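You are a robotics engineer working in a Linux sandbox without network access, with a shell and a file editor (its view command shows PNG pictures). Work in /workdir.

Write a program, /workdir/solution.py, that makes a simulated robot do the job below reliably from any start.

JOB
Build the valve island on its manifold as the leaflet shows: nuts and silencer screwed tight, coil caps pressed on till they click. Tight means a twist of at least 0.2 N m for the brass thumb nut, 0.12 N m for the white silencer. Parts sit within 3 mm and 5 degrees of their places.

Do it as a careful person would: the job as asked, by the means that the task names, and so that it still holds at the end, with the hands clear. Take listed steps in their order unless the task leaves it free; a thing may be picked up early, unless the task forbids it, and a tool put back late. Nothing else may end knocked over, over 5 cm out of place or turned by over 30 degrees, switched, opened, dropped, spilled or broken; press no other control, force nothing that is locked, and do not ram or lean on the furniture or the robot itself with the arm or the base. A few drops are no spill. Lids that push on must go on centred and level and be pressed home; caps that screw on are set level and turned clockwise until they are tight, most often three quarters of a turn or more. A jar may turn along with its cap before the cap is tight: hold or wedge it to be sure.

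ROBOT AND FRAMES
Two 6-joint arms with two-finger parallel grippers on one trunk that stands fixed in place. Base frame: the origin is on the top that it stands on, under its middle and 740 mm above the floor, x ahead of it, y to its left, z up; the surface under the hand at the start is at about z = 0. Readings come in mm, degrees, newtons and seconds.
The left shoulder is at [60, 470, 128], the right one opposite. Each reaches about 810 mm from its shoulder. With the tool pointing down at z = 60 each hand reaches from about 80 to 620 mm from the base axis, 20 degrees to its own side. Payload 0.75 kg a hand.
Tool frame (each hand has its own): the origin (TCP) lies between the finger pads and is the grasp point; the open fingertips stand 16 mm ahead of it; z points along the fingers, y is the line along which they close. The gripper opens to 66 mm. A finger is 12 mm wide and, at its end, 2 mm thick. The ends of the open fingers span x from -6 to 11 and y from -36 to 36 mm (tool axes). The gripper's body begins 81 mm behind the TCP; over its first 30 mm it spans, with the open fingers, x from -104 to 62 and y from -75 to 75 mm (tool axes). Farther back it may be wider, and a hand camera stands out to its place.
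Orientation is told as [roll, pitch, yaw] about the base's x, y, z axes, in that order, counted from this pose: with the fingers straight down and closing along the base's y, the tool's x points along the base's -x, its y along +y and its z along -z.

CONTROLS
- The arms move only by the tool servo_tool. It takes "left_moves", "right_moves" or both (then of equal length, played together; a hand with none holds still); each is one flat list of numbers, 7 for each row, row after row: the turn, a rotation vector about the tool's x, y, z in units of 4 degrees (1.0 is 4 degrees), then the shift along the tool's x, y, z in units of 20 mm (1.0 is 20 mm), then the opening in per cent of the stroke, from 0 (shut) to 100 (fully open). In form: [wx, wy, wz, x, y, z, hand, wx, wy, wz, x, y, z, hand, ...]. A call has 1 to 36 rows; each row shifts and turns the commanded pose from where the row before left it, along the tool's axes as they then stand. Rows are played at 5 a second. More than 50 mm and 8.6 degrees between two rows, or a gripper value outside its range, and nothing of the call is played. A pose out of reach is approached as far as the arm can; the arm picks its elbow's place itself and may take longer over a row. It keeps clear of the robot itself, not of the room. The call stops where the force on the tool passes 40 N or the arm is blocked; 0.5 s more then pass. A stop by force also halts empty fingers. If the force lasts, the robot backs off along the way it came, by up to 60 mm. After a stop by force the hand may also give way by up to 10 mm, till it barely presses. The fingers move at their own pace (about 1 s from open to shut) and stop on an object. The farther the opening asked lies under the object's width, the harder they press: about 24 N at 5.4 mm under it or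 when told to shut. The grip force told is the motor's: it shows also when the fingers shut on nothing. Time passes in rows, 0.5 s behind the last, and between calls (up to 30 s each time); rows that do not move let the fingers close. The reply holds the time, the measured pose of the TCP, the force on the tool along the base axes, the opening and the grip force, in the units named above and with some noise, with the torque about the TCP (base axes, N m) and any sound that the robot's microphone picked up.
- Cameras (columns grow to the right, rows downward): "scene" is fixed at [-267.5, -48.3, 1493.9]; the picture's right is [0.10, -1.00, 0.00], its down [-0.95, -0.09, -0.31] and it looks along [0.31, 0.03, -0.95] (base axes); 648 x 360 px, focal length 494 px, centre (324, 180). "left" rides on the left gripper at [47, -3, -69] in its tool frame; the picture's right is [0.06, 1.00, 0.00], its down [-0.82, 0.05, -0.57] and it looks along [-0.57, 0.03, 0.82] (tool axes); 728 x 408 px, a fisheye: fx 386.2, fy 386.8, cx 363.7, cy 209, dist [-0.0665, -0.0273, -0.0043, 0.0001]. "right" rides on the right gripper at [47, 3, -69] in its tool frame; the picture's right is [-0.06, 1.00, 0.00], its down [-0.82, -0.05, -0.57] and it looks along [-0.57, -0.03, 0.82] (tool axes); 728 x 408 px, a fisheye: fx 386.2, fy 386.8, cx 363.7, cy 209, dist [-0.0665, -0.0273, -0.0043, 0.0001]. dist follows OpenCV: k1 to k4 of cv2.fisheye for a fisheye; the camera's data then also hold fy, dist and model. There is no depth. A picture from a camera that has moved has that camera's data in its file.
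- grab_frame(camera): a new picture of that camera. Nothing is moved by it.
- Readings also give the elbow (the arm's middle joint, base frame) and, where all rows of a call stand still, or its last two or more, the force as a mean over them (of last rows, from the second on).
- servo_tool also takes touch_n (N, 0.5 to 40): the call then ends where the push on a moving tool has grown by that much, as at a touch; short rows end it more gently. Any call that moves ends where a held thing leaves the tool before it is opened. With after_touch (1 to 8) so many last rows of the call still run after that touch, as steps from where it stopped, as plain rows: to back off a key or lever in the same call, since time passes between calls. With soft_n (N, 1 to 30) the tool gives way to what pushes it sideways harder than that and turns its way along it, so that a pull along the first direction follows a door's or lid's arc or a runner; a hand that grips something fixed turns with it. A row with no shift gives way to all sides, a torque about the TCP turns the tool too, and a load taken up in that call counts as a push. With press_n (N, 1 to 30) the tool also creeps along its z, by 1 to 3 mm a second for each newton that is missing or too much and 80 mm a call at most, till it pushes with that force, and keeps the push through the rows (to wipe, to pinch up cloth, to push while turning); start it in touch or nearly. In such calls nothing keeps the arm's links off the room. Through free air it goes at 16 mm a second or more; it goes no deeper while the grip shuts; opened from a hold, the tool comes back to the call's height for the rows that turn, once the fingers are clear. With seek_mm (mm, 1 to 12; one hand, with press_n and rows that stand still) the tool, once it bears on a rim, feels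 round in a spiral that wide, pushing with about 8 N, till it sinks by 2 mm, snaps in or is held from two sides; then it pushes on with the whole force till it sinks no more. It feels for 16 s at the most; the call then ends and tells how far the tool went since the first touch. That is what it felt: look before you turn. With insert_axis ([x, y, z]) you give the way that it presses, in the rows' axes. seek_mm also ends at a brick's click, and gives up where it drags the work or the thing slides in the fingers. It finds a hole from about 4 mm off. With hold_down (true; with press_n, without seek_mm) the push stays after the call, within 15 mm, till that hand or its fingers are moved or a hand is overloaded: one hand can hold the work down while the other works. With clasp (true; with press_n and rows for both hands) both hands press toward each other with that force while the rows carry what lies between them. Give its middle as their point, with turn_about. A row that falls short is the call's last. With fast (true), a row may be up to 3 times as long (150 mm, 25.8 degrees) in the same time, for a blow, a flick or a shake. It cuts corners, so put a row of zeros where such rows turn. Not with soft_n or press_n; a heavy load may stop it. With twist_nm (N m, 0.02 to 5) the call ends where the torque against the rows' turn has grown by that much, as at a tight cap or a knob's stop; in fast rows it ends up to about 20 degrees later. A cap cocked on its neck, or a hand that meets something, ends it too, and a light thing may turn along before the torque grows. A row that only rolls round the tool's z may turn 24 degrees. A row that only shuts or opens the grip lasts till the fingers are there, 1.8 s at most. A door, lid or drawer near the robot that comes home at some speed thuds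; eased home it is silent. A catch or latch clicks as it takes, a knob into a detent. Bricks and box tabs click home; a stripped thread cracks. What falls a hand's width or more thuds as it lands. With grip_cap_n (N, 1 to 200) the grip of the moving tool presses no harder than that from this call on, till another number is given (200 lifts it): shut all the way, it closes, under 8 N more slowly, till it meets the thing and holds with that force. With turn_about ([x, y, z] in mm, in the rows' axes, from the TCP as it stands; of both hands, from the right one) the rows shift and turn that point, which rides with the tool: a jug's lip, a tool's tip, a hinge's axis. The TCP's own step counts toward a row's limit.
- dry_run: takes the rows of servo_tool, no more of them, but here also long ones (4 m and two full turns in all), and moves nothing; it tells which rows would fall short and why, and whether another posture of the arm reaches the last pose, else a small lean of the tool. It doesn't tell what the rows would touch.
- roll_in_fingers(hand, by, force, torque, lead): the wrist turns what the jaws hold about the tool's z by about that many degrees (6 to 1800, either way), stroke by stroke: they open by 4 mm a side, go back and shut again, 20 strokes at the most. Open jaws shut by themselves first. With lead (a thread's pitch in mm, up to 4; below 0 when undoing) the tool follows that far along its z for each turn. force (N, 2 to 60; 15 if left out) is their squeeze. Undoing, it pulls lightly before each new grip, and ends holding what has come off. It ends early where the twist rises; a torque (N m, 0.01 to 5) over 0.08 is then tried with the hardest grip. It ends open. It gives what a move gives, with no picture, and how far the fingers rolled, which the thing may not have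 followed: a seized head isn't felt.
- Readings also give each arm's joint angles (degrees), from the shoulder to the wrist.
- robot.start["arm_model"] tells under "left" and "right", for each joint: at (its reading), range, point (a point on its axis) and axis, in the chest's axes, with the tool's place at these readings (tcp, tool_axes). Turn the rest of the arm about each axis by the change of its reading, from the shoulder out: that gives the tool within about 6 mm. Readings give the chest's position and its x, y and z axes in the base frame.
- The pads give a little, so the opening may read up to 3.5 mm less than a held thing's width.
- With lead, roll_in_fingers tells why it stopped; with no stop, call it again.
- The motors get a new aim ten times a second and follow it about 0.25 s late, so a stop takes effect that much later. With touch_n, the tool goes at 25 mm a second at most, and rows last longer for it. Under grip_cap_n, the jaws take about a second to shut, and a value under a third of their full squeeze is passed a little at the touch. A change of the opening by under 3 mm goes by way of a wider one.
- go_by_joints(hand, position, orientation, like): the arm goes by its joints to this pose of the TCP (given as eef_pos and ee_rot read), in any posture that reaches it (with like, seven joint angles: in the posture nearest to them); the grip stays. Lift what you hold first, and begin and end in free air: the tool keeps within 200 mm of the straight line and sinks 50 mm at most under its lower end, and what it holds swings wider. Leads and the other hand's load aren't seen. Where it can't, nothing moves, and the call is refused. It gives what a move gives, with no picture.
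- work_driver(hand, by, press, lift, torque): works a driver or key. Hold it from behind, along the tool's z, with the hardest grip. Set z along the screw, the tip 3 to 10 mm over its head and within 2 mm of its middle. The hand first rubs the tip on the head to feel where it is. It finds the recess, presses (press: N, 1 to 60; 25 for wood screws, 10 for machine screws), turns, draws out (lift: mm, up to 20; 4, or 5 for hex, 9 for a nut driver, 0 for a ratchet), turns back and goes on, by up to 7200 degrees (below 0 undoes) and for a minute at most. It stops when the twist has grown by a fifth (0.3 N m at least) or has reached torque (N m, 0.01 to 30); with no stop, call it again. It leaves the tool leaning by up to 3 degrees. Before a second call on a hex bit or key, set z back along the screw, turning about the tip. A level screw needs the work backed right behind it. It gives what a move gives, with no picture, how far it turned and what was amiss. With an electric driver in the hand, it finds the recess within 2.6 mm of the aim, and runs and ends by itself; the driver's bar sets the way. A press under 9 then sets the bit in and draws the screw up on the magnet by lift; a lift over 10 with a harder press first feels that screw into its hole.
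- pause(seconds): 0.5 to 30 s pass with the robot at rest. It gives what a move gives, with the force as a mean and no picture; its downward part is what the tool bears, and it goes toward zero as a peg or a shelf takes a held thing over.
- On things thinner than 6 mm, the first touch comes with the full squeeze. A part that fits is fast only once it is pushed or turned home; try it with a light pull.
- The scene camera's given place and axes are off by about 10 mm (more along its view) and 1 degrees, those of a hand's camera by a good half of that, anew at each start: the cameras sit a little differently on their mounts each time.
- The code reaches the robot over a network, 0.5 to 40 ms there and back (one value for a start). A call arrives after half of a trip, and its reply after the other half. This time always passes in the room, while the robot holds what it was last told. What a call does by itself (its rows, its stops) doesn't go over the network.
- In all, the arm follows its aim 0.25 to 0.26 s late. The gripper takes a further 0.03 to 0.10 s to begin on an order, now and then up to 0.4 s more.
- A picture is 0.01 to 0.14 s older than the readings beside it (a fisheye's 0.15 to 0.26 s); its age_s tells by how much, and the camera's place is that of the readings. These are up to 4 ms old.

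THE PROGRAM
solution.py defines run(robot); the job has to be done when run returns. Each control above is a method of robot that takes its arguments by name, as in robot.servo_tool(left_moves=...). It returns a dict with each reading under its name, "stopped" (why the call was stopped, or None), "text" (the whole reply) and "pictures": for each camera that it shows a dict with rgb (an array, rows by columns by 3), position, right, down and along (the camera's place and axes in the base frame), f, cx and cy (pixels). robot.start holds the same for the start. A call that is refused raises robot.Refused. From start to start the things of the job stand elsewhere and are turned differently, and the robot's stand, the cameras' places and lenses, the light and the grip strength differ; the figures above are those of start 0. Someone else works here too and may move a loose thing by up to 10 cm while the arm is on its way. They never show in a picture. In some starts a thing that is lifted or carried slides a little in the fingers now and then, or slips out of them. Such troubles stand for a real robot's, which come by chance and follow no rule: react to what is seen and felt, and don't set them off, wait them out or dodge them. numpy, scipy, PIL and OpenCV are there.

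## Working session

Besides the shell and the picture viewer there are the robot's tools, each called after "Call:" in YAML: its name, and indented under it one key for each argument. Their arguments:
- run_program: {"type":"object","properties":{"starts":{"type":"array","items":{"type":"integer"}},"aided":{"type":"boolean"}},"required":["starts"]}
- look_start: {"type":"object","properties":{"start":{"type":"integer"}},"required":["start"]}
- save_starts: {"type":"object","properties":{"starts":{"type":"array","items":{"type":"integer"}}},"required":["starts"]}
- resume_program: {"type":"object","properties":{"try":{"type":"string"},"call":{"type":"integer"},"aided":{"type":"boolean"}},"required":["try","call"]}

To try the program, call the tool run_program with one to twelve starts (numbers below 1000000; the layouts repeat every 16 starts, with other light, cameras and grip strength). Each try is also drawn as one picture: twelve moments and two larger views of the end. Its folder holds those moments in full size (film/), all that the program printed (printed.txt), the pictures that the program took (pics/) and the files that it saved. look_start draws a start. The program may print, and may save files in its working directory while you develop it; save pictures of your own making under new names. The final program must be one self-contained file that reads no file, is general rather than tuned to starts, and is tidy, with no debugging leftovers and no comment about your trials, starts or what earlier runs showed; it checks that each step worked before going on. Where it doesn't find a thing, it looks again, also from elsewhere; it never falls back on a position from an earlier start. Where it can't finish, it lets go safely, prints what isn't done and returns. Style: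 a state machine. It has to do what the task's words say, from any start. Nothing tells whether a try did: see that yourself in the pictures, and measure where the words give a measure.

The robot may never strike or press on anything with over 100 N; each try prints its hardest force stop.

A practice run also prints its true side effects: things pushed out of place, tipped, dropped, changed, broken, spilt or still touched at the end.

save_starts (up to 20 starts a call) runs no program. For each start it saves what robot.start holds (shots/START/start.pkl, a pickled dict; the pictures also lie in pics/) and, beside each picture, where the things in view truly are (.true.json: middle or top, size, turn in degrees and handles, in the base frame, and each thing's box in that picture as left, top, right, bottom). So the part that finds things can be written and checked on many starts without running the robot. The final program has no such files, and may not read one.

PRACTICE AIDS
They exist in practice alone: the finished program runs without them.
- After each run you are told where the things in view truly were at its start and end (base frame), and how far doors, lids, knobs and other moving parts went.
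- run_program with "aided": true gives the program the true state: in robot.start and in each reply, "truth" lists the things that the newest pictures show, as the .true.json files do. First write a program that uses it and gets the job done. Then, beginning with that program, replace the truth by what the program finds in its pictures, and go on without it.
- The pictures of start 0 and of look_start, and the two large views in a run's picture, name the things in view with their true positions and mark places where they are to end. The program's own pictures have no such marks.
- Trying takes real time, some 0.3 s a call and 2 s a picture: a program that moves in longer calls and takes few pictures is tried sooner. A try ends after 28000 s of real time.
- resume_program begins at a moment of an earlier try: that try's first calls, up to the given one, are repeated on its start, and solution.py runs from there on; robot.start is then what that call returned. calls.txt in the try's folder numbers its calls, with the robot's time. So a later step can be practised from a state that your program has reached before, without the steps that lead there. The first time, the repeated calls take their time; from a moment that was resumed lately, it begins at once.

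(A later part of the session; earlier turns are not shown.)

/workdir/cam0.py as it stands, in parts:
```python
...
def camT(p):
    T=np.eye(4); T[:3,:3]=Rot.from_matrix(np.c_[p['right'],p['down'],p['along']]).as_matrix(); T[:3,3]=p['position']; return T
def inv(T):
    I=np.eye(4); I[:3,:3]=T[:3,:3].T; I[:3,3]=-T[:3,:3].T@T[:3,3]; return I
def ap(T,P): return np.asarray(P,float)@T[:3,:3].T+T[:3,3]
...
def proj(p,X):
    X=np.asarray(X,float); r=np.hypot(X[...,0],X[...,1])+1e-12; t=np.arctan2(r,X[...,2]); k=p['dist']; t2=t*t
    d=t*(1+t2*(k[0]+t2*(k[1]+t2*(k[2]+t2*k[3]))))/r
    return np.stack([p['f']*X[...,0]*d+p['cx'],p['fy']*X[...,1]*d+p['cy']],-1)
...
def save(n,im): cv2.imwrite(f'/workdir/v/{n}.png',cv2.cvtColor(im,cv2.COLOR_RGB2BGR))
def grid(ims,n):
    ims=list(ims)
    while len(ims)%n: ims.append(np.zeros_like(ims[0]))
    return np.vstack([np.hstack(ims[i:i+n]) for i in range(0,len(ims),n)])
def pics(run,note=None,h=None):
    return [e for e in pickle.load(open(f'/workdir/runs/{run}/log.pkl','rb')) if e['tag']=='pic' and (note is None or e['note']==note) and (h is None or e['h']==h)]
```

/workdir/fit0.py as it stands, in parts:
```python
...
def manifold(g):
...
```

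Call:
run_program:
  starts: [0,1,2,3,4,5,6,7,8,9,10,11]
  aided: true

```text
start 0: the program ran to its end; ended at 406 s after 213 calls; force stops 0; side effects: none; picture: runs/006_start0/film.png
truly, at the start (base frame, mm): green seal plate middle [330.0, 339.0, 16.0], turned -90.0 degrees; blue valve middle [70.0, 313.0, 32.0], turned 109.0 degrees; black coil middle [291.0, -343.0, 15.0], turned 10.0 degrees; green seal plate middle [330.0, 283.0, 16.0], turned -90.0 degrees; silver valve middle [227.0, 413.0, 32.0], turned 80.0 degrees; black coil middle [493.0, -496.0, 15.0], turned -58.0 degrees; green seal plate middle [330.0, 227.0, 16.0], turned -90.0 degrees; silver valve middle [442.0, 239.0, 32.0], turned -48.0 degrees; black coil middle [389.0, -185.0, 15.0], turned -174.0 degrees; green seal plate middle [330.0, 171.0, 16.0], turned -90.0 degrees; blue valve middle [174.0, 288.0, 32.0], turned -130.0 degrees; black coil middle [339.0, -256.0, 15.0], turned 134.0 degrees; clamp bar middle [140.0, -10.0, 10.0], turned -112.0 degrees; yellow coil cap middle [44.0, -281.0, 7.0], turned -60.0 degrees; yellow coil cap middle [479.0, -297.0, 7.0], turned -78.0 degrees; yellow coil cap middle [204.0, -302.0, 7.0], turned 70.0 degrees
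truly, at the end (base frame, mm): green seal plate middle [330.0, 339.0, 16.0], turned -90.0 degrees; blue valve middle [70.0, 313.0, 32.0], turned 109.0 degrees; black coil middle [291.0, -343.0, 15.0], turned 10.0 degrees; green seal plate middle [330.0, 283.0, 16.0], turned -90.0 degrees; silver valve middle [227.0, 413.0, 32.0], turned 80.0 degrees; black coil middle [493.0, -496.0, 15.0], turned -58.0 degrees; green seal plate middle [330.0, 227.0, 16.0], turned -90.0 degrees; silver valve middle [442.0, 239.0, 32.0], turned -48.0 degrees; black coil middle [389.0, -185.0, 15.0], turned -174.0 degrees; green seal plate middle [330.0, 171.0, 16.0], turned -90.0 degrees; blue valve middle [174.0, 288.0, 32.0], turned -130.0 degrees; black coil middle [339.0, -256.0, 15.0], turned 134.0 degrees; clamp bar middle [140.0, -10.0, 10.0], turned -112.0 degrees; yellow coil cap middle [44.0, -281.0, 7.0], turned -60.0 degrees; yellow coil cap middle [479.0, -297.0, 7.0], turned -78.0 degrees; yellow coil cap middle [204.0, -302.0, 7.0], turned 70.0 degrees
end 392.344042301178

start 1: the program ran to its end; ended at 75 s after 50 calls; force stops 0; side effects: none; picture: runs/006_start1/film.png
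truly, at the start (base frame, mm): green seal plate middle [430.0, 339.0, 16.0], turned -90.0 degrees; blue valve middle [264.0, 356.0, 32.0], turned 154.0 degrees; black coil middle [277.0, -204.0, 15.0], turned 93.0 degrees; green seal plate middle [430.0, 283.0, 16.0], turned -90.0 degrees; silver valve middle [266.0, 248.0, 32.0], turned -13.0 degrees; black coil middle [302.0, -155.0, 15.0], turned 81.0 degrees; green seal plate middle [430.0, 227.0, 16.0], turned -90.0 degrees; silver valve middle [451.0, -25.0, 32.0], turned -92.0 degrees; black coil middle [204.0, -296.0, 15.0], turned 175.0 degrees; green seal plate middle [429.0, 169.0, 16.0], turned -96.0 degrees; blue valve middle [551.0, 291.0, 32.0], turned 122.0 degrees; black coil middle [260.0, -390.0, 15.0], turned -68.0 degrees; clamp bar middle [213.0, -17.0, 4.0], turned -91.0 degrees; yellow coil cap middle [121.0, 7.0, 7.0], turned 137.0 degrees; yellow coil cap middle [164.0, -101.0, 7.0], turned -174.0 degrees; yellow coil cap middle [387.0, -354.0, 7.0], turned 4.0 degrees
truly, at the end (base frame, mm): green seal plate middle [430.0, 339.0, 16.0], turned -90.0 degrees; blue valve middle [264.0, 356.0, 32.0], turned 154.0 degrees; black coil middle [277.0, -204.0, 15.0], turned 93.0 degrees; green seal plate middle [430.0, 283.0, 16.0], turned -90.0 degrees; silver valve middle [266.0, 248.0, 32.0], turned -13.0 degrees; black coil middle [302.0, -155.0, 15.0], turned 81.0 degrees; green seal plate middle [430.0, 227.0, 16.0], turned -90.0 degrees; silver valve middle [451.0, -25.0, 32.0], turned -92.0 degrees; black coil middle [204.0, -296.0, 15.0], turned 175.0 degrees; green seal plate middle [429.0, 169.0, 16.0], turned -96.0 degrees; blue valve middle [551.0, 291.0, 32.0], turned 122.0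 degrees; black coil middle [260.0, -390.0, 15.0], turned -68.0 degrees; clamp bar middle [213.0, -17.0, 4.0], turned -91.0 degrees; yellow coil cap middle [121.0, 7.0, 7.0], turned 137.0 degrees; yellow coil cap middle [164.0, -101.0, 7.0], turned -174.0 degrees; yellow coil cap middle [387.0, -354.0, 7.0], turned 4.0 degrees
end 108.9091591835022

start 2: the program ran to its end; ended at 75 s after 50 calls; force stops 0; side effects: none; picture: runs/006_start2/film.png
truly, at the start (base frame, mm): green seal plate middle [428.0, 386.0, 16.0], turned -89.0 degrees; blue valve middle [453.0, 495.0, 32.0], turned -131.0 degrees; black coil middle [303.0, -382.0, 15.0], turned -57.0 degrees; green seal plate middle [431.0, 329.0, 16.0], turned -90.0 degrees; silver valve middle [191.0, 391.0, 32.0], turned -59.0 degrees; black coil middle [413.0, -287.0, 15.0], turned 29.0 degrees; green seal plate middle [430.0, 272.0, 16.0], turned -86.0 degrees; silver valve middle [163.0, 182.0, 32.0], turned 83.0 degrees; black coil middle [110.0, -77.0, 15.0], turned -3.0 degrees; green seal plate middle [430.0, 221.0, 16.0], turned -90.0 degrees; blue valve middle [244.0, 291.0, 32.0], turned -47.0 degrees; black coil middle [557.0, -397.0, 15.0], turned 2.0 degrees; clamp bar middle [232.0, 14.0, 12.0], turned -88.0 degrees; yellow coil cap middle [231.0, -301.0, 7.0], turned -57.0 degrees; yellow coil cap middle [283.0, -141.0, 7.0], turned -69.0 degrees; yellow coil cap middle [388.0, -346.0, 7.0], turned 55.0 degrees
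truly, at the end (base frame, mm): green seal plate middle [428.0, 386.0, 16.0], turned -89.0 degrees; blue valve middle [453.0, 495.0, 32.0], turned -131.0 degrees; black coil middle [303.0, -382.0, 15.0], turned -57.0 degrees; green seal plate middle [431.0, 329.0, 16.0], turned -90.0 degrees; silver valve middle [191.0, 391.0, 32.0], turned -59.0 degrees; black coil middle [413.0, -287.0, 15.0], turned 29.0 degrees; green seal plate middle [430.0, 272.0, 16.0], turned -86.0 degrees; silver valve middle [163.0, 182.0, 32.0], turned 83.0 degrees; black coil middle [110.0, -77.0, 15.0], turned -3.0 degrees; green seal plate middle [430.0, 221.0, 16.0], turned -90.0 degrees; blue valve middle [244.0, 291.0, 32.0], turned -47.0 degrees; black coil middle [557.0, -397.0, 15.0], turned 2.0 degrees; clamp bar middle [232.0, 14.0, 12.0], turned -88.0 degrees; yellow coil cap middle [231.0, -301.0, 7.0], turned -57.0 degrees; yellow coil cap middle [283.0, -141.0, 7.0], turned -69.0 degrees; yellow coil cap middle [388.0, -346.0, 7.0], turned 55.0 degrees
end 89.87735891342163

start 3: the program ran to its end; ended at 76 s after 50 calls; force stops 0; side effects: none; picture: runs/006_start3/film.png
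truly, at the start (base frame, mm): green seal plate middle [430.0, 439.0, 16.0], turned -90.0 degrees; blue valve middle [320.0, 363.0, 32.0], turned 84.0 degrees; black coil middle [338.0, -123.0, 15.0], turned 175.0 degrees; green seal plate middle [429.0, 387.0, 16.0], turned -90.0 degrees; silver valve middle [188.0, 358.0, 32.0], turned -47.0 degrees; black coil middle [103.0, -271.0, 15.0], turned 96.0 degrees; green seal plate middle [430.0, 327.0, 16.0], turned -90.0 degrees; silver valve middle [166.0, 124.0, 32.0], turned 139.0 degrees; black coil middle [436.0, -125.0, 15.0], turned 144.0 degrees; green seal plate middle [429.0, 271.0, 16.0], turned -96.0 degrees; blue valve middle [551.0, 464.0, 32.0], turned 49.0 degrees; black coil middle [244.0, -373.0, 15.0], turned 31.0 degrees; clamp bar middle [267.0, 25.0, 10.0], turned -102.0 degrees; yellow coil cap middle [316.0, -267.0, 7.0], turned 121.0 degrees; yellow coil cap middle [166.0, -31.0, 7.0], turned -147.0 degrees; yellow coil cap middle [414.0, -472.0, 7.0], turned -104.0 degrees
truly, at the end (base frame, mm): green seal plate middle [430.0, 439.0, 16.0], turned -90.0 degrees; blue valve middle [320.0, 363.0, 32.0], turned 84.0 degrees; black coil middle [338.0, -123.0, 15.0], turned 175.0 degrees; silver valve middle [188.0, 358.0, 32.0], turned -47.0 degrees; black coil middle [103.0, -271.0, 15.0], turned 96.0 degrees; green seal plate middle [430.0, 327.0, 16.0], turned -90.0 degrees; silver valve middle [166.0, 124.0, 32.0], turned 139.0 degrees; black coil middle [436.0, -125.0, 15.0], turned 144.0 degrees; green seal plate middle [429.0, 271.0, 16.0], turned -96.0 degrees; blue valve middle [551.0, 464.0, 32.0], turned 49.0 degrees; black coil middle [244.0, -373.0, 15.0], turned 31.0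 degrees; clamp bar middle [267.0, 25.0, 10.0], turned -102.0 degrees; yellow coil cap middle [316.0, -267.0, 7.0], turned 121.0 degrees; yellow coil cap middle [166.0, -31.0, 7.0], turned -147.0 degrees; yellow coil cap middle [414.0, -472.0, 7.0], turned -104.0 degrees; yellow coil cap middle [240.0, -211.0, 7.0], turned -161.0 degrees
end 116.63147187232971

start 4: the program ran to its end; ended at 75 s after 50 calls; force stops 0; side effects: none; picture: runs/006_start4/film.png
truly, at the start (base frame, mm): green seal plate middle [429.0, 385.0, 16.0], turned -92.0 degrees; blue valve middle [265.0, 428.0, 32.0], turned -127.0 degrees; black coil middle [469.0, -150.0, 15.0], turned -165.0 degrees; green seal plate middle [431.0, 321.0, 16.0], turned -92.0 degrees; silver valve middle [514.0, 379.0, 32.0], turned -154.0 degrees; black coil middle [193.0, -127.0, 15.0], turned -112.0 degrees; green seal plate middle [430.0, 277.0, 16.0], turned -90.0 degrees; silver valve middle [166.0, 157.0, 32.0], turned 24.0 degrees; black coil middle [145.0, -320.0, 15.0], turned -35.0 degrees; green seal plate middle [430.0, 221.0, 16.0], turned -90.0 degrees; blue valve middle [451.0, 45.0, 32.0], turned -96.0 degrees; black coil middle [369.0, -255.0, 15.0], turned -14.0 degrees; clamp bar middle [280.0, -28.0, 8.0], turned -96.0 degrees; yellow coil cap middle [329.0, -340.0, 7.0], turned 5.0 degrees; yellow coil cap middle [396.0, -455.0, 7.0], turned -92.0 degrees; yellow coil cap middle [426.0, -211.0, 7.0], turned 49.0 degrees
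truly, at the end (base frame, mm): blue valve middle [265.0, 428.0, 32.0], turned -127.0 degrees; black coil middle [469.0, -150.0, 15.0], turned -165.0 degrees; green seal plate middle [431.0, 321.0, 16.0], turned -92.0 degrees; silver valve middle [514.0, 379.0, 32.0], turned -154.0 degrees; black coil middle [193.0, -127.0, 15.0], turned -112.0 degrees; green seal plate middle [430.0, 277.0, 16.0], turned -90.0 degrees; silver valve middle [166.0, 157.0, 32.0], turned 24.0 degrees; black coil middle [145.0, -320.0, 15.0], turned -35.0 degrees; green seal plate middle [430.0, 221.0, 16.0], turned -90.0 degrees; blue valve middle [451.0, 45.0, 32.0], turned -96.0 degrees; black coil middle [369.0, -255.0, 15.0], turned -14.0 degrees; clamp bar middle [280.0, -28.0, 8.0], turned -96.0 degrees; yellow coil cap middle [329.0, -340.0, 7.0], turned 5.0 degrees; yellow coil cap middle [396.0, -455.0, 7.0], turned -92.0 degrees; yellow coil cap middle [426.0, -211.0, 7.0], turned 49.0 degrees; yellow coil cap middle [313.0, -467.0, 7.0], turned -116.0 degrees
end 120.02262234687805

start 5: the program ran to its end; ended at 74 s after 50 calls; force stops 0; side effects: none; picture: runs/006_start5/film.png
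truly, at the start (base frame, mm): green seal plate middle [430.0, 439.0, 16.0], turned -90.0 degrees; blue valve middle [221.0, 238.0, 32.0], turned 115.0 degrees; black coil middle [170.0, 144.0, 15.0], turned 161.0 degrees; green seal plate middle [430.0, 383.0, 16.0], turned -90.0 degrees; silver valve middle [309.0, 473.0, 32.0], turned 152.0 degrees; black coil middle [313.0, -147.0, 15.0], turned 79.0 degrees; green seal plate middle [430.0, 327.0, 16.0], turned -90.0 degrees; silver valve middle [156.0, 18.0, 32.0], turned 117.0 degrees; black coil middle [437.0, -94.0, 15.0], turned -108.0 degrees; green seal plate middle [430.0, 271.0, 16.0], turned -90.0 degrees; blue valve middle [191.0, 319.0, 32.0], turned -70.0 degrees; black coil middle [413.0, -161.0, 15.0], turned -114.0 degrees; clamp bar middle [254.0, 42.0, 12.0], turned -95.0 degrees; yellow coil cap middle [483.0, 140.0, 7.0], turned 132.0 degrees; yellow coil cap middle [620.0, -147.0, 7.0], turned 130.0 degrees; yellow coil cap middle [299.0, -411.0, 7.0], turned -158.0 degrees
truly, at the end (base frame, mm): green seal plate middle [430.0, 439.0, 16.0], turned -90.0 degrees; blue valve middle [221.0, 238.0, 32.0], turned 115.0 degrees; black coil middle [170.0, 144.0, 15.0], turned 161.0 degrees; green seal plate middle [430.0, 383.0, 16.0], turned -90.0 degrees; silver valve middle [309.0, 473.0, 32.0], turned 152.0 degrees; black coil middle [313.0, -147.0, 15.0], turned 79.0 degrees; green seal plate middle [430.0, 327.0, 16.0], turned -90.0 degrees; silver valve middle [156.0, 18.0, 32.0], turned 117.0 degrees; black coil middle [437.0, -94.0, 15.0], turned -108.0 degrees; green seal plate middle [430.0, 271.0, 16.0], turned -90.0 degrees; blue valve middle [191.0, 319.0, 32.0], turned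 -70.0 degrees; black coil middle [413.0, -161.0, 15.0], turned -114.0 degrees; clamp bar middle [254.0, 42.0, 12.0], turned -95.0 degrees; yellow coil cap middle [483.0, 140.0, 7.0], turned 132.0 degrees; yellow coil cap middle [620.0, -147.0, 7.0], turned 130.0 degrees; yellow coil cap middle [299.0, -411.0, 7.0], turned -158.0 degrees
end 86.15470242500305

start 6: the program ran to its end; ended at 74 s after 50 calls; force stops 0; side effects: none; picture: runs/006_start6/film.png
truly, at the start (base frame, mm): green seal plate middle [430.0, 432.0, 16.0], turned -90.0 degrees; blue valve middle [239.0, 354.0, 32.0], turned 56.0 degrees; black coil middle [367.0, -173.0, 15.0], turned -109.0 degrees; green seal plate middle [430.0, 383.0, 16.0], turned -90.0 degrees; silver valve middle [267.0, 442.0, 32.0], turned -9.0 degrees; black coil middle [438.0, -212.0, 15.0], turned -14.0 degrees; green seal plate middle [430.0, 327.0, 16.0], turned -90.0 degrees; silver valve middle [466.0, 172.0, 32.0], turned -18.0 degrees; black coil middle [313.0, -281.0, 15.0], turned 6.0 degrees; green seal plate middle [430.0, 271.0, 16.0], turned -90.0 degrees; blue valve middle [329.0, 293.0, 32.0], turned 105.0 degrees; black coil middle [128.0, -366.0, 15.0], turned 90.0 degrees; clamp bar middle [236.0, 63.0, 12.0], turned -90.0 degrees; yellow coil cap middle [391.0, -357.0, 7.0], turned -106.0 degrees; yellow coil cap middle [240.0, -320.0, 7.0], turned -110.0 degrees; yellow coil cap middle [450.0, 67.0, 7.0], turned -26.0 degrees
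truly, at the end (base frame, mm): green seal plate middle [430.0, 432.0, 16.0], turned -90.0 degrees; blue valve middle [239.0, 354.0, 32.0], turned 56.0 degrees; black coil middle [367.0, -173.0, 15.0], turned -109.0 degrees; green seal plate middle [430.0, 383.0, 16.0], turned -90.0 degrees; silver valve middle [267.0, 442.0, 32.0], turned -9.0 degrees; black coil middle [438.0, -212.0, 15.0], turned -14.0 degrees; green seal plate middle [430.0, 327.0, 16.0], turned -90.0 degrees; silver valve middle [466.0, 172.0, 32.0], turned -18.0 degrees; black coil middle [313.0, -281.0, 15.0], turned 6.0 degrees; green seal plate middle [430.0, 271.0, 16.0], turned -90.0 degrees; blue valve middle [329.0, 293.0, 32.0], turned 105.0 degrees; black coil middle [128.0, -366.0, 15.0], turned 90.0 degrees; clamp bar middle [236.0, 63.0, 12.0], turned -90.0 degrees; yellow coil cap middle [391.0, -357.0, 7.0], turned -106.0 degrees; yellow coil cap middle [240.0, -320.0, 7.0], turned -110.0 degrees; yellow coil cap middle [450.0, 67.0, 7.0], turned -26.0 degrees
end 122.85621166229248

start 7: the program ran to its end; ended at 75 s after 50 calls; force stops 0; side effects: none; picture: runs/006_start7/film.png
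truly, at the start (base frame, mm): green seal plate middle [380.0, 389.0, 16.0], turned -90.0 degrees; blue valve middle [100.0, 56.0, 32.0], turned -140.0 degrees; black coil middle [207.0, -499.0, 15.0], turned 46.0 degrees; green seal plate middle [379.0, 341.0, 16.0], turned -89.0 degrees; silver valve middle [259.0, 227.0, 32.0], turned -144.0 degrees; black coil middle [518.0, -185.0, 15.0], turned -123.0 degrees; green seal plate middle [377.0, 275.0, 16.0], turned -89.0 degrees; silver valve middle [75.0, 170.0, 32.0], turned -117.0 degrees; black coil middle [243.0, -252.0, 15.0], turned -12.0 degrees; green seal plate middle [380.0, 221.0, 16.0], turned -90.0 degrees; blue valve middle [282.0, 442.0, 32.0], turned 31.0 degrees; black coil middle [266.0, -373.0, 15.0], turned -64.0 degrees; clamp bar middle [197.0, -6.0, 12.0], turned -88.0 degrees; yellow coil cap middle [388.0, -273.0, 7.0], turned 82.0 degrees; yellow coil cap middle [108.0, -210.0, 7.0], turned 53.0 degrees; yellow coil cap middle [236.0, -314.0, 7.0], turned -124.0 degrees
truly, at the end (base frame, mm): green seal plate middle [380.0, 389.0, 16.0], turned -90.0 degrees; blue valve middle [100.0, 56.0, 32.0], turned -140.0 degrees; black coil middle [207.0, -499.0, 15.0], turned 46.0 degrees; green seal plate middle [379.0, 341.0, 16.0], turned -89.0 degrees; silver valve middle [259.0, 227.0, 32.0], turned -144.0 degrees; black coil middle [518.0, -185.0, 15.0], turned -123.0 degrees; green seal plate middle [377.0, 275.0, 16.0], turned -89.0 degrees; silver valve middle [75.0, 170.0, 32.0], turned -117.0 degrees; black coil middle [243.0, -252.0, 15.0], turned -12.0 degrees; green seal plate middle [380.0, 221.0, 16.0], turned -90.0 degrees; blue valve middle [282.0, 442.0, 32.0],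 turned 31.0 degrees; black coil middle [266.0, -373.0, 15.0], turned -64.0 degrees; clamp bar middle [197.0, -6.0, 12.0], turned -88.0 degrees; yellow coil cap middle [388.0, -273.0, 7.0], turned 82.0 degrees; yellow coil cap middle [108.0, -210.0, 7.0], turned 53.0 degrees; yellow coil cap middle [236.0, -314.0, 7.0], turned -124.0 degrees
end 90.36853075027466

start 8: the program ran to its end; ended at 75 s after 50 calls; force stops 0; side effects: none; picture: runs/006_start8/film.png
truly, at the start (base frame, mm): green seal plate middle [430.0, 339.0, 16.0], turned -90.0 degrees; blue valve middle [174.0, 102.0, 32.0], turned -72.0 degrees; black coil middle [536.0, -526.0, 15.0], turned -20.0 degrees; green seal plate middle [430.0, 283.0, 16.0], turned -90.0 degrees; silver valve middle [340.0, 240.0, 32.0], turned 146.0 degrees; black coil middle [500.0, -389.0, 15.0], turned 58.0 degrees; green seal plate middle [429.0, 216.0, 16.0], turned -88.0 degrees; silver valve middle [342.0, 328.0, 32.0], turned -167.0 degrees; black coil middle [308.0, -199.0, 15.0], turned -151.0 degrees; green seal plate middle [430.0, 171.0, 16.0], turned -90.0 degrees; blue valve middle [242.0, 413.0, 32.0], turned -91.0 degrees; black coil middle [179.0, -123.0, 15.0], turned -74.0 degrees; clamp bar middle [257.0, -38.0, 12.0], turned -89.0 degrees; yellow coil cap middle [436.0, -88.0, 7.0], turned -48.0 degrees; yellow coil cap middle [466.0, -199.0, 7.0], turned 177.0 degrees; yellow coil cap middle [452.0, -250.0, 7.0], turned 117.0 degrees
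truly, at the end (base frame, mm): green seal plate middle [430.0, 339.0, 16.0], turned -90.0 degrees; blue valve middle [174.0, 102.0, 32.0], turned -72.0 degrees; black coil middle [536.0, -526.0, 15.0], turned -20.0 degrees; green seal plate middle [430.0, 283.0, 16.0], turned -90.0 degrees; silver valve middle [340.0, 240.0, 32.0], turned 146.0 degrees; black coil middle [500.0, -389.0, 15.0], turned 58.0 degrees; green seal plate middle [429.0, 216.0, 16.0], turned -88.0 degrees; silver valve middle [342.0, 328.0, 32.0], turned -167.0 degrees; black coil middle [308.0, -199.0, 15.0], turned -151.0 degrees; green seal plate middle [430.0, 171.0, 16.0], turned -90.0 degrees; blue valve middle [242.0, 413.0, 32.0], turned -91.0 degrees; black coil middle [179.0, -123.0, 15.0], turned -74.0 degrees; clamp bar middle [257.0, -38.0, 12.0], turned -89.0 degrees; yellow coil cap middle [436.0, -88.0, 7.0], turned -48.0 degrees; yellow coil cap middle [466.0, -199.0, 7.0], turned 177.0 degrees; yellow coil cap middle [452.0, -250.0, 7.0], turned 117.0 degrees
end 110.4774112701416

start 9: the program ran to its end; ended at 75 s after 50 calls; force stops 0; side effects: none; picture: runs/006_start9/film.png
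truly, at the start (base frame, mm): green seal plate middle [430.0, 439.0, 16.0], turned -90.0 degrees; blue valve middle [278.0, 309.0, 32.0], turned 174.0 degrees; black coil middle [195.0, -291.0, 15.0], turned -173.0 degrees; green seal plate middle [431.0, 375.0, 16.0], turned -91.0 degrees; silver valve middle [311.0, 477.0, 32.0], turned -133.0 degrees; black coil middle [184.0, -93.0, 15.0], turned 147.0 degrees; green seal plate middle [430.0, 327.0, 16.0], turned -90.0 degrees; silver valve middle [178.0, 162.0, 32.0], turned 115.0 degrees; black coil middle [354.0, -167.0, 15.0], turned -176.0 degrees; green seal plate middle [430.0, 271.0, 16.0], turned -90.0 degrees; blue valve middle [145.0, 258.0, 32.0], turned -5.0 degrees; black coil middle [547.0, -259.0, 15.0], turned 13.0 degrees; clamp bar middle [299.0, -34.0, 4.0], turned -83.0 degrees; yellow coil cap middle [489.0, -408.0, 7.0], turned -12.0 degrees; yellow coil cap middle [562.0, -335.0, 7.0], turned -68.0 degrees; yellow coil cap middle [315.0, 156.0, 7.0], turned -127.0 degrees
truly, at the end (base frame, mm): green seal plate middle [430.0, 439.0, 16.0], turned -90.0 degrees; blue valve middle [278.0, 309.0, 32.0], turned 174.0 degrees; black coil middle [195.0, -291.0, 15.0], turned -173.0 degrees; green seal plate middle [431.0, 375.0, 16.0], turned -91.0 degrees; silver valve middle [311.0, 477.0, 32.0], turned -133.0 degrees; black coil middle [184.0, -93.0, 15.0], turned 147.0 degrees; green seal plate middle [430.0, 327.0, 16.0], turned -90.0 degrees; silver valve middle [178.0, 162.0, 32.0], turned 115.0 degrees; black coil middle [354.0, -167.0, 15.0], turned -176.0 degrees; green seal plate middle [430.0, 271.0, 16.0], turned -90.0 degrees; blue valve middle [145.0, 258.0, 32.0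], turned -5.0 degrees; black coil middle [547.0, -259.0, 15.0], turned 13.0 degrees; clamp bar middle [299.0, -34.0, 4.0], turned -83.0 degrees; yellow coil cap middle [489.0, -408.0, 7.0], turned -12.0 degrees; yellow coil cap middle [562.0, -335.0, 7.0], turned -68.0 degrees; yellow coil cap middle [315.0, 156.0, 7.0], turned -127.0 degrees
end 116.29645299911499

start 10: the program ran to its end; ended at 75 s after 50 calls; force stops 0; side effects: none; picture: runs/006_start10/film.png
truly, at the start (base frame, mm): green seal plate middle [330.0, 339.0, 16.0], turned -90.0 degrees; blue valve middle [90.0, 267.0, 32.0], turned 148.0 degrees; black coil middle [340.0, -165.0, 15.0], turned -92.0 degrees; green seal plate middle [330.0, 283.0, 16.0], turned -90.0 degrees; silver valve middle [171.0, 350.0, 32.0], turned -178.0 degrees; black coil middle [280.0, -441.0, 15.0], turned -12.0 degrees; green seal plate middle [331.0, 230.0, 16.0], turned -87.0 degrees; silver valve middle [351.0, 84.0, 32.0], turned 161.0 degrees; black coil middle [2.0, -301.0, 15.0], turned 88.0 degrees; green seal plate middle [330.0, 171.0, 16.0], turned -90.0 degrees; blue valve middle [232.0, 386.0, 32.0], turned -31.0 degrees; black coil middle [211.0, -399.0, 15.0], turned 35.0 degrees; clamp bar middle [141.0, -53.0, 12.0], turned -88.0 degrees; yellow coil cap middle [297.0, -346.0, 7.0], turned 171.0 degrees; yellow coil cap middle [196.0, -184.0, 7.0], turned -78.0 degrees; yellow coil cap middle [274.0, -386.0, 7.0], turned 26.0 degrees
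truly, at the end (base frame, mm): green seal plate middle [330.0, 339.0, 16.0], turned -90.0 degrees; blue valve middle [90.0, 267.0, 32.0], turned 148.0 degrees; black coil middle [340.0, -165.0, 15.0], turned -92.0 degrees; green seal plate middle [330.0, 283.0, 16.0], turned -90.0 degrees; silver valve middle [171.0, 350.0, 32.0], turned -178.0 degrees; black coil middle [280.0, -441.0, 15.0], turned -12.0 degrees; green seal plate middle [331.0, 230.0, 16.0], turned -87.0 degrees; silver valve middle [351.0, 84.0, 32.0], turned 161.0 degrees; black coil middle [2.0, -301.0, 15.0], turned 88.0 degrees; green seal plate middle [330.0, 171.0, 16.0], turned -90.0 degrees; blue valve middle [232.0, 386.0, 32.0], turned -31.0 degrees; black coil middle [211.0, -399.0, 15.0], turned 35.0 degrees; clamp bar middle [141.0, -53.0, 12.0], turned -88.0 degrees; yellow coil cap middle [77.0, -129.0, 7.0], turned 138.0 degrees; yellow coil cap middle [297.0, -346.0, 7.0], turned 171.0 degrees; yellow coil cap middle [196.0, -184.0, 7.0], turned -78.0 degrees
end 113.45163893699646

start 11: the program ran to its end; ended at 75 s after 50 calls; force stops 0; side effects: none; picture: runs/006_start11/film.png
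truly, at the start (base frame, mm): green seal plate middle [430.0, 339.0, 16.0], turned -90.0 degrees; blue valve middle [330.0, 382.0, 32.0], turned 84.0 degrees; black coil middle [275.0, -358.0, 15.0], turned 158.0 degrees; green seal plate middle [430.0, 283.0, 16.0], turned -90.0 degrees; silver valve middle [457.0, 50.0, 32.0], turned -70.0 degrees; black coil middle [449.0, -171.0, 15.0], turned 118.0 degrees; green seal plate middle [430.0, 227.0, 16.0], turned -90.0 degrees; silver valve middle [277.0, 261.0, 32.0], turned 69.0 degrees; black coil middle [403.0, -300.0, 15.0], turned 119.0 degrees; green seal plate middle [430.0, 171.0, 16.0], turned -90.0 degrees; blue valve middle [578.0, 220.0, 32.0], turned -102.0 degrees; black coil middle [543.0, -510.0, 15.0], turned -31.0 degrees; clamp bar middle [281.0, -129.0, 6.0], turned -72.0 degrees; yellow coil cap middle [323.0, -470.0, 7.0], turned -88.0 degrees; yellow coil cap middle [351.0, -401.0, 7.0], turned 151.0 degrees; yellow coil cap middle [104.0, -267.0, 7.0], turned 135.0 degrees
truly, at the end (base frame, mm): green seal plate middle [430.0, 339.0, 16.0], turned -90.0 degrees; blue valve middle [330.0, 382.0, 32.0], turned 84.0 degrees; black coil middle [275.0, -358.0, 15.0], turned 158.0 degrees; green seal plate middle [430.0, 283.0, 16.0], turned -90.0 degrees; silver valve middle [457.0, 50.0, 32.0], turned -70.0 degrees; black coil middle [449.0, -171.0, 15.0], turned 118.0 degrees; green seal plate middle [430.0, 227.0, 16.0], turned -90.0 degrees; silver valve middle [277.0, 261.0, 32.0], turned 69.0 degrees; black coil middle [403.0, -300.0, 15.0], turned 119.0 degrees; green seal plate middle [430.0, 171.0, 16.0], turned -90.0 degrees; blue valve middle [578.0, 220.0, 32.0], turned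 -102.0 degrees; black coil middle [543.0, -510.0, 15.0], turned -31.0 degrees; clamp bar middle [281.0, -129.0, 6.0], turned -72.0 degrees; yellow coil cap middle [323.0, -470.0, 7.0], turned -88.0 degrees; yellow coil cap middle [351.0, -401.0, 7.0], turned 151.0 degrees; yellow coil cap middle [104.0, -267.0, 7.0], turned 135.0 degrees
end 88.08888125419617
```

```bash
cd /workdir; for i in 0 1 2 3 4 5 6 7 8 9 10 11; do stat -c '%n %y' runs/006_start$i/log.pkl; done; df -h . | tail -1
python3 - <<'E'
from cam0 import *
ims=[]
for n,c in (('blue',(174,288,30)),('silver',(227,413,30)),('plate',(330,227,16)),('coil',(291,-343,15)),('cap',(204,-302,7)),('silencer',(265,-272,25)),('nut',(42,-95,6))):
    E=pics('006_start0',n); print(n,len(E))
    for e in [E[i] for i in np.linspace(0,len(E)-1,6).astype(int)]:
        p=e['pic']; u,v=proj(p,ap(inv(camT(p)),c)); s=230 if n in('blue','silver','plate') else 170
        im=cv2.getRectSubPix(p['rgb'],(s,s),(float(u),float(v))); ims.append((255*(cv2.resize(im[::-1,::-1],(260,260),interpolation=cv2.INTER_CUBIC)/255.)**.75).astype(np.uint8))
save('a',grid(ims,6))
E
```

```text
runs/006_start0/log.pkl 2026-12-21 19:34:13.168616157 +0000
runs/006_start1/log.pkl 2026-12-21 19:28:45.712604871 +0000
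runs/006_start2/log.pkl 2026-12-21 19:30:22.996608224 +0000
runs/006_start3/log.pkl 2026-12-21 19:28:53.468605139 +0000
runs/006_start4/log.pkl 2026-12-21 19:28:59.216605337 +0000
runs/006_start5/log.pkl 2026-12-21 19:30:19.012608087 +0000
runs/006_start6/log.pkl 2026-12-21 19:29:44.776606907 +0000
runs/006_start7/log.pkl 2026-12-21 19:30:14.368607927 +0000
runs/006_start8/log.pkl 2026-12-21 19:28:47.884604946 +0000
runs/006_start9/log.pkl 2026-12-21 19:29:30.308606408 +0000
runs/006_start10/log.pkl 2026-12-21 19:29:30.236606406 +0000
runs/006_start11/log.pkl 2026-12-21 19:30:20.996608155 +0000
/dev/vda        252G  2.4G   79G   3% /
blue 7
silver 4
plate 7
coil 10
cap 8
silencer 10
nut 5
```

View /workdir/v/a.png

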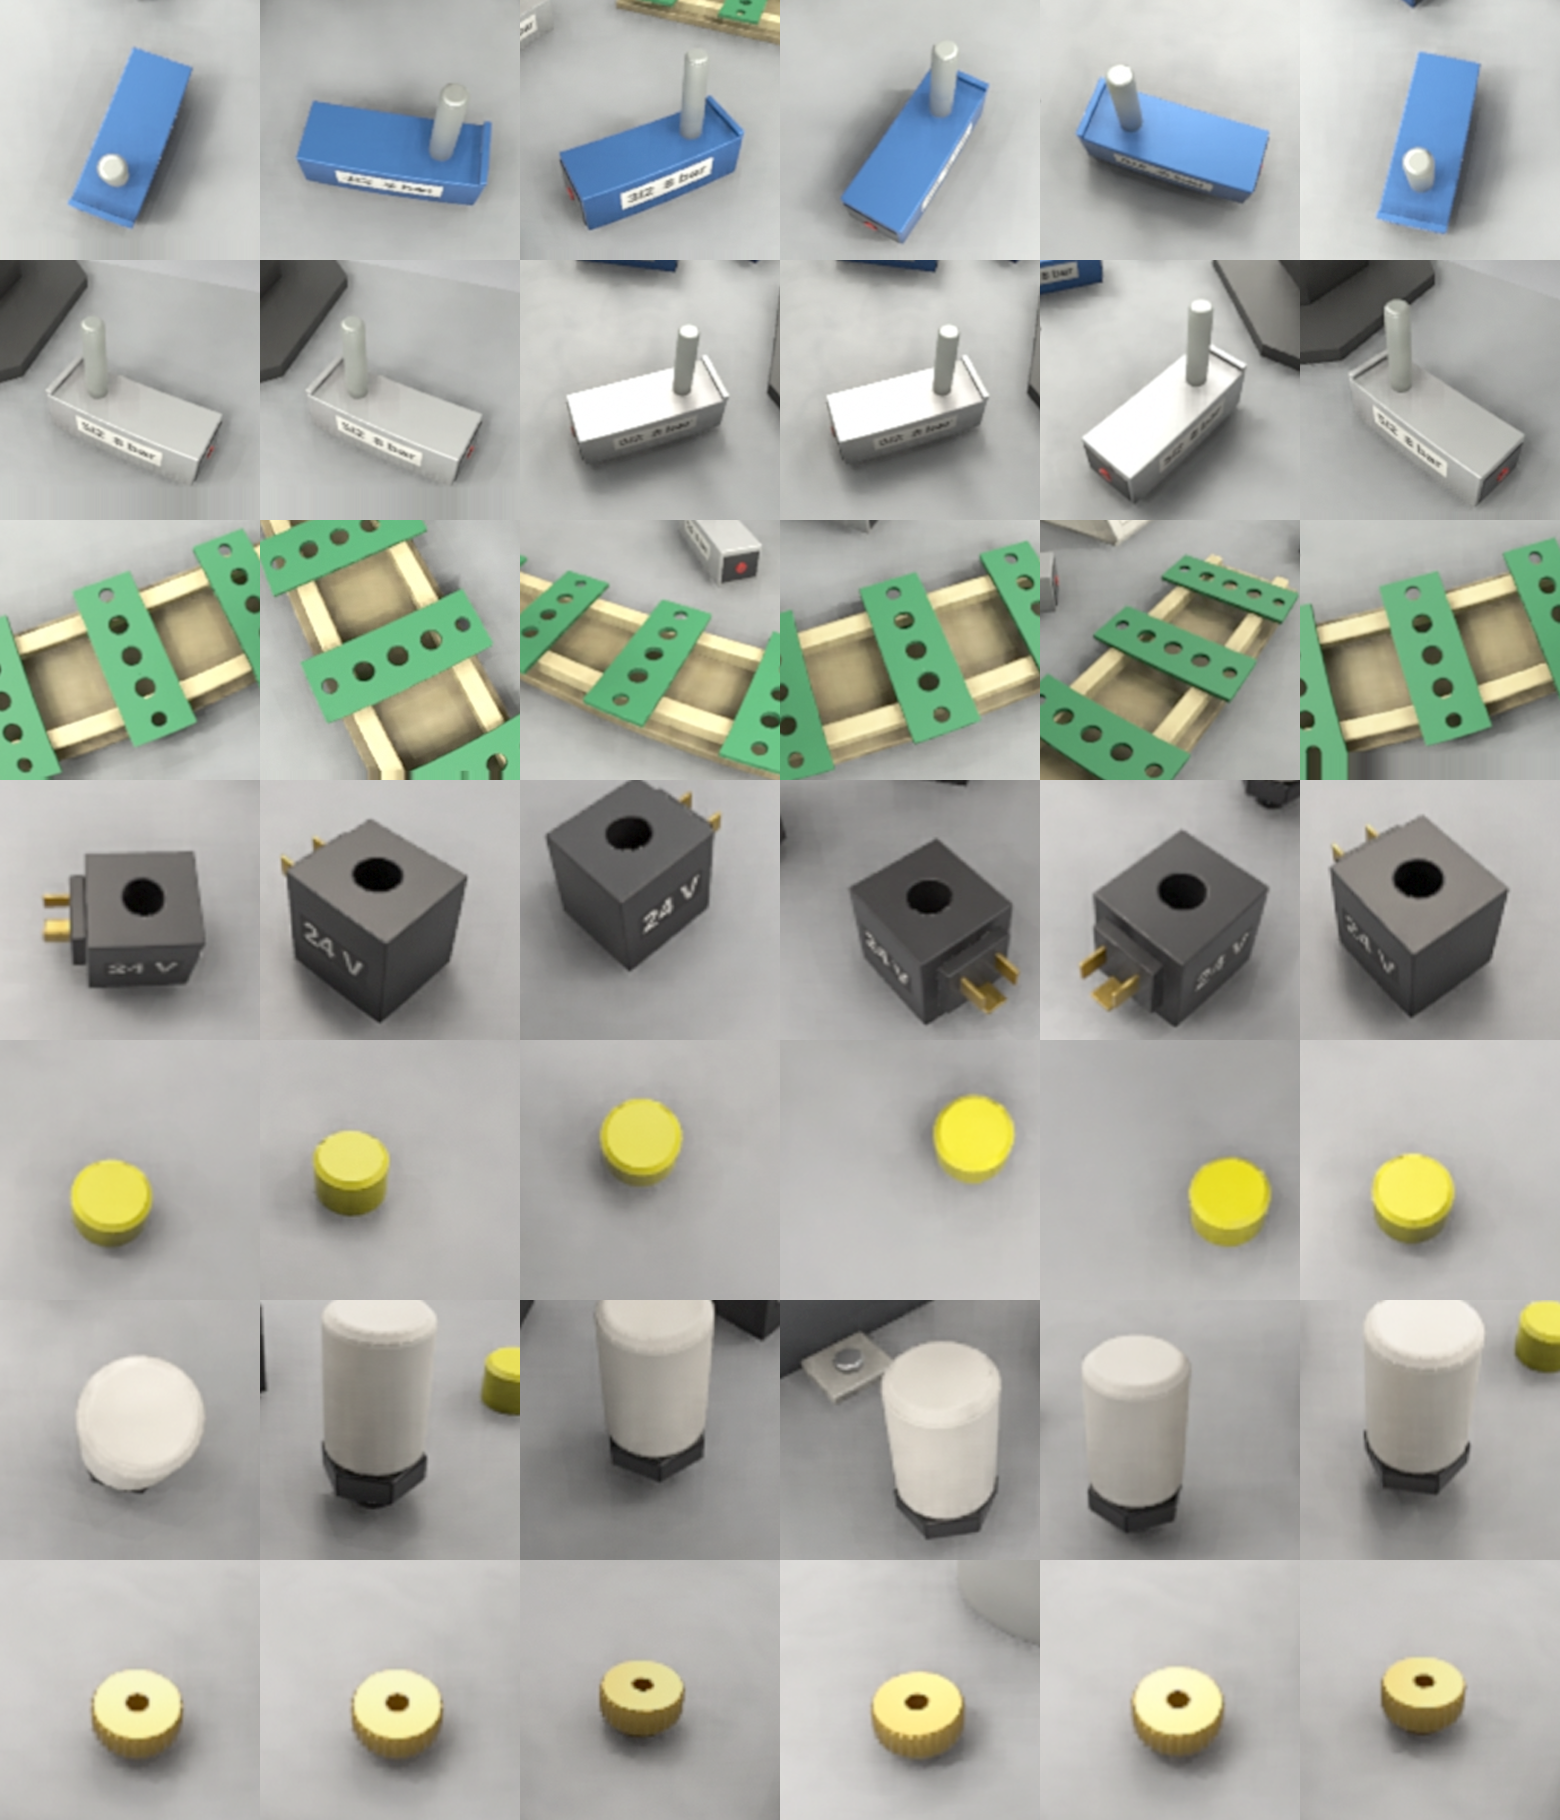

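```bash
cd /workdir; python3 - <<'E'
from cam0 import *
g=lambda im:(255*(im/255.)**0.55).astype(np.uint8)
E=pics('005_start0','fingers','right'); F=pics('006_start3','fingers','left')
z=lambda im,x0,y0:cv2.resize(g(im[y0:y0+140,x0:x0+380]),None,fx=2,fy=2,interpolation=cv2.INTER_CUBIC)
B=pics('006_start0','bar')
save('a',grid([z(E[0]['pic']['rgb'],150,120),z(E[3]['pic']['rgb'],150,120),z(F[0]['pic']['rgb'],170,110),z(F[1]['pic']['rgb'],170,110)]+[cv2.resize(g(B[i]['pic']['rgb'][:268]),(760,280)) for i in (0,2,5,7)],2)); print(len(B))
E
```

```text
15
```

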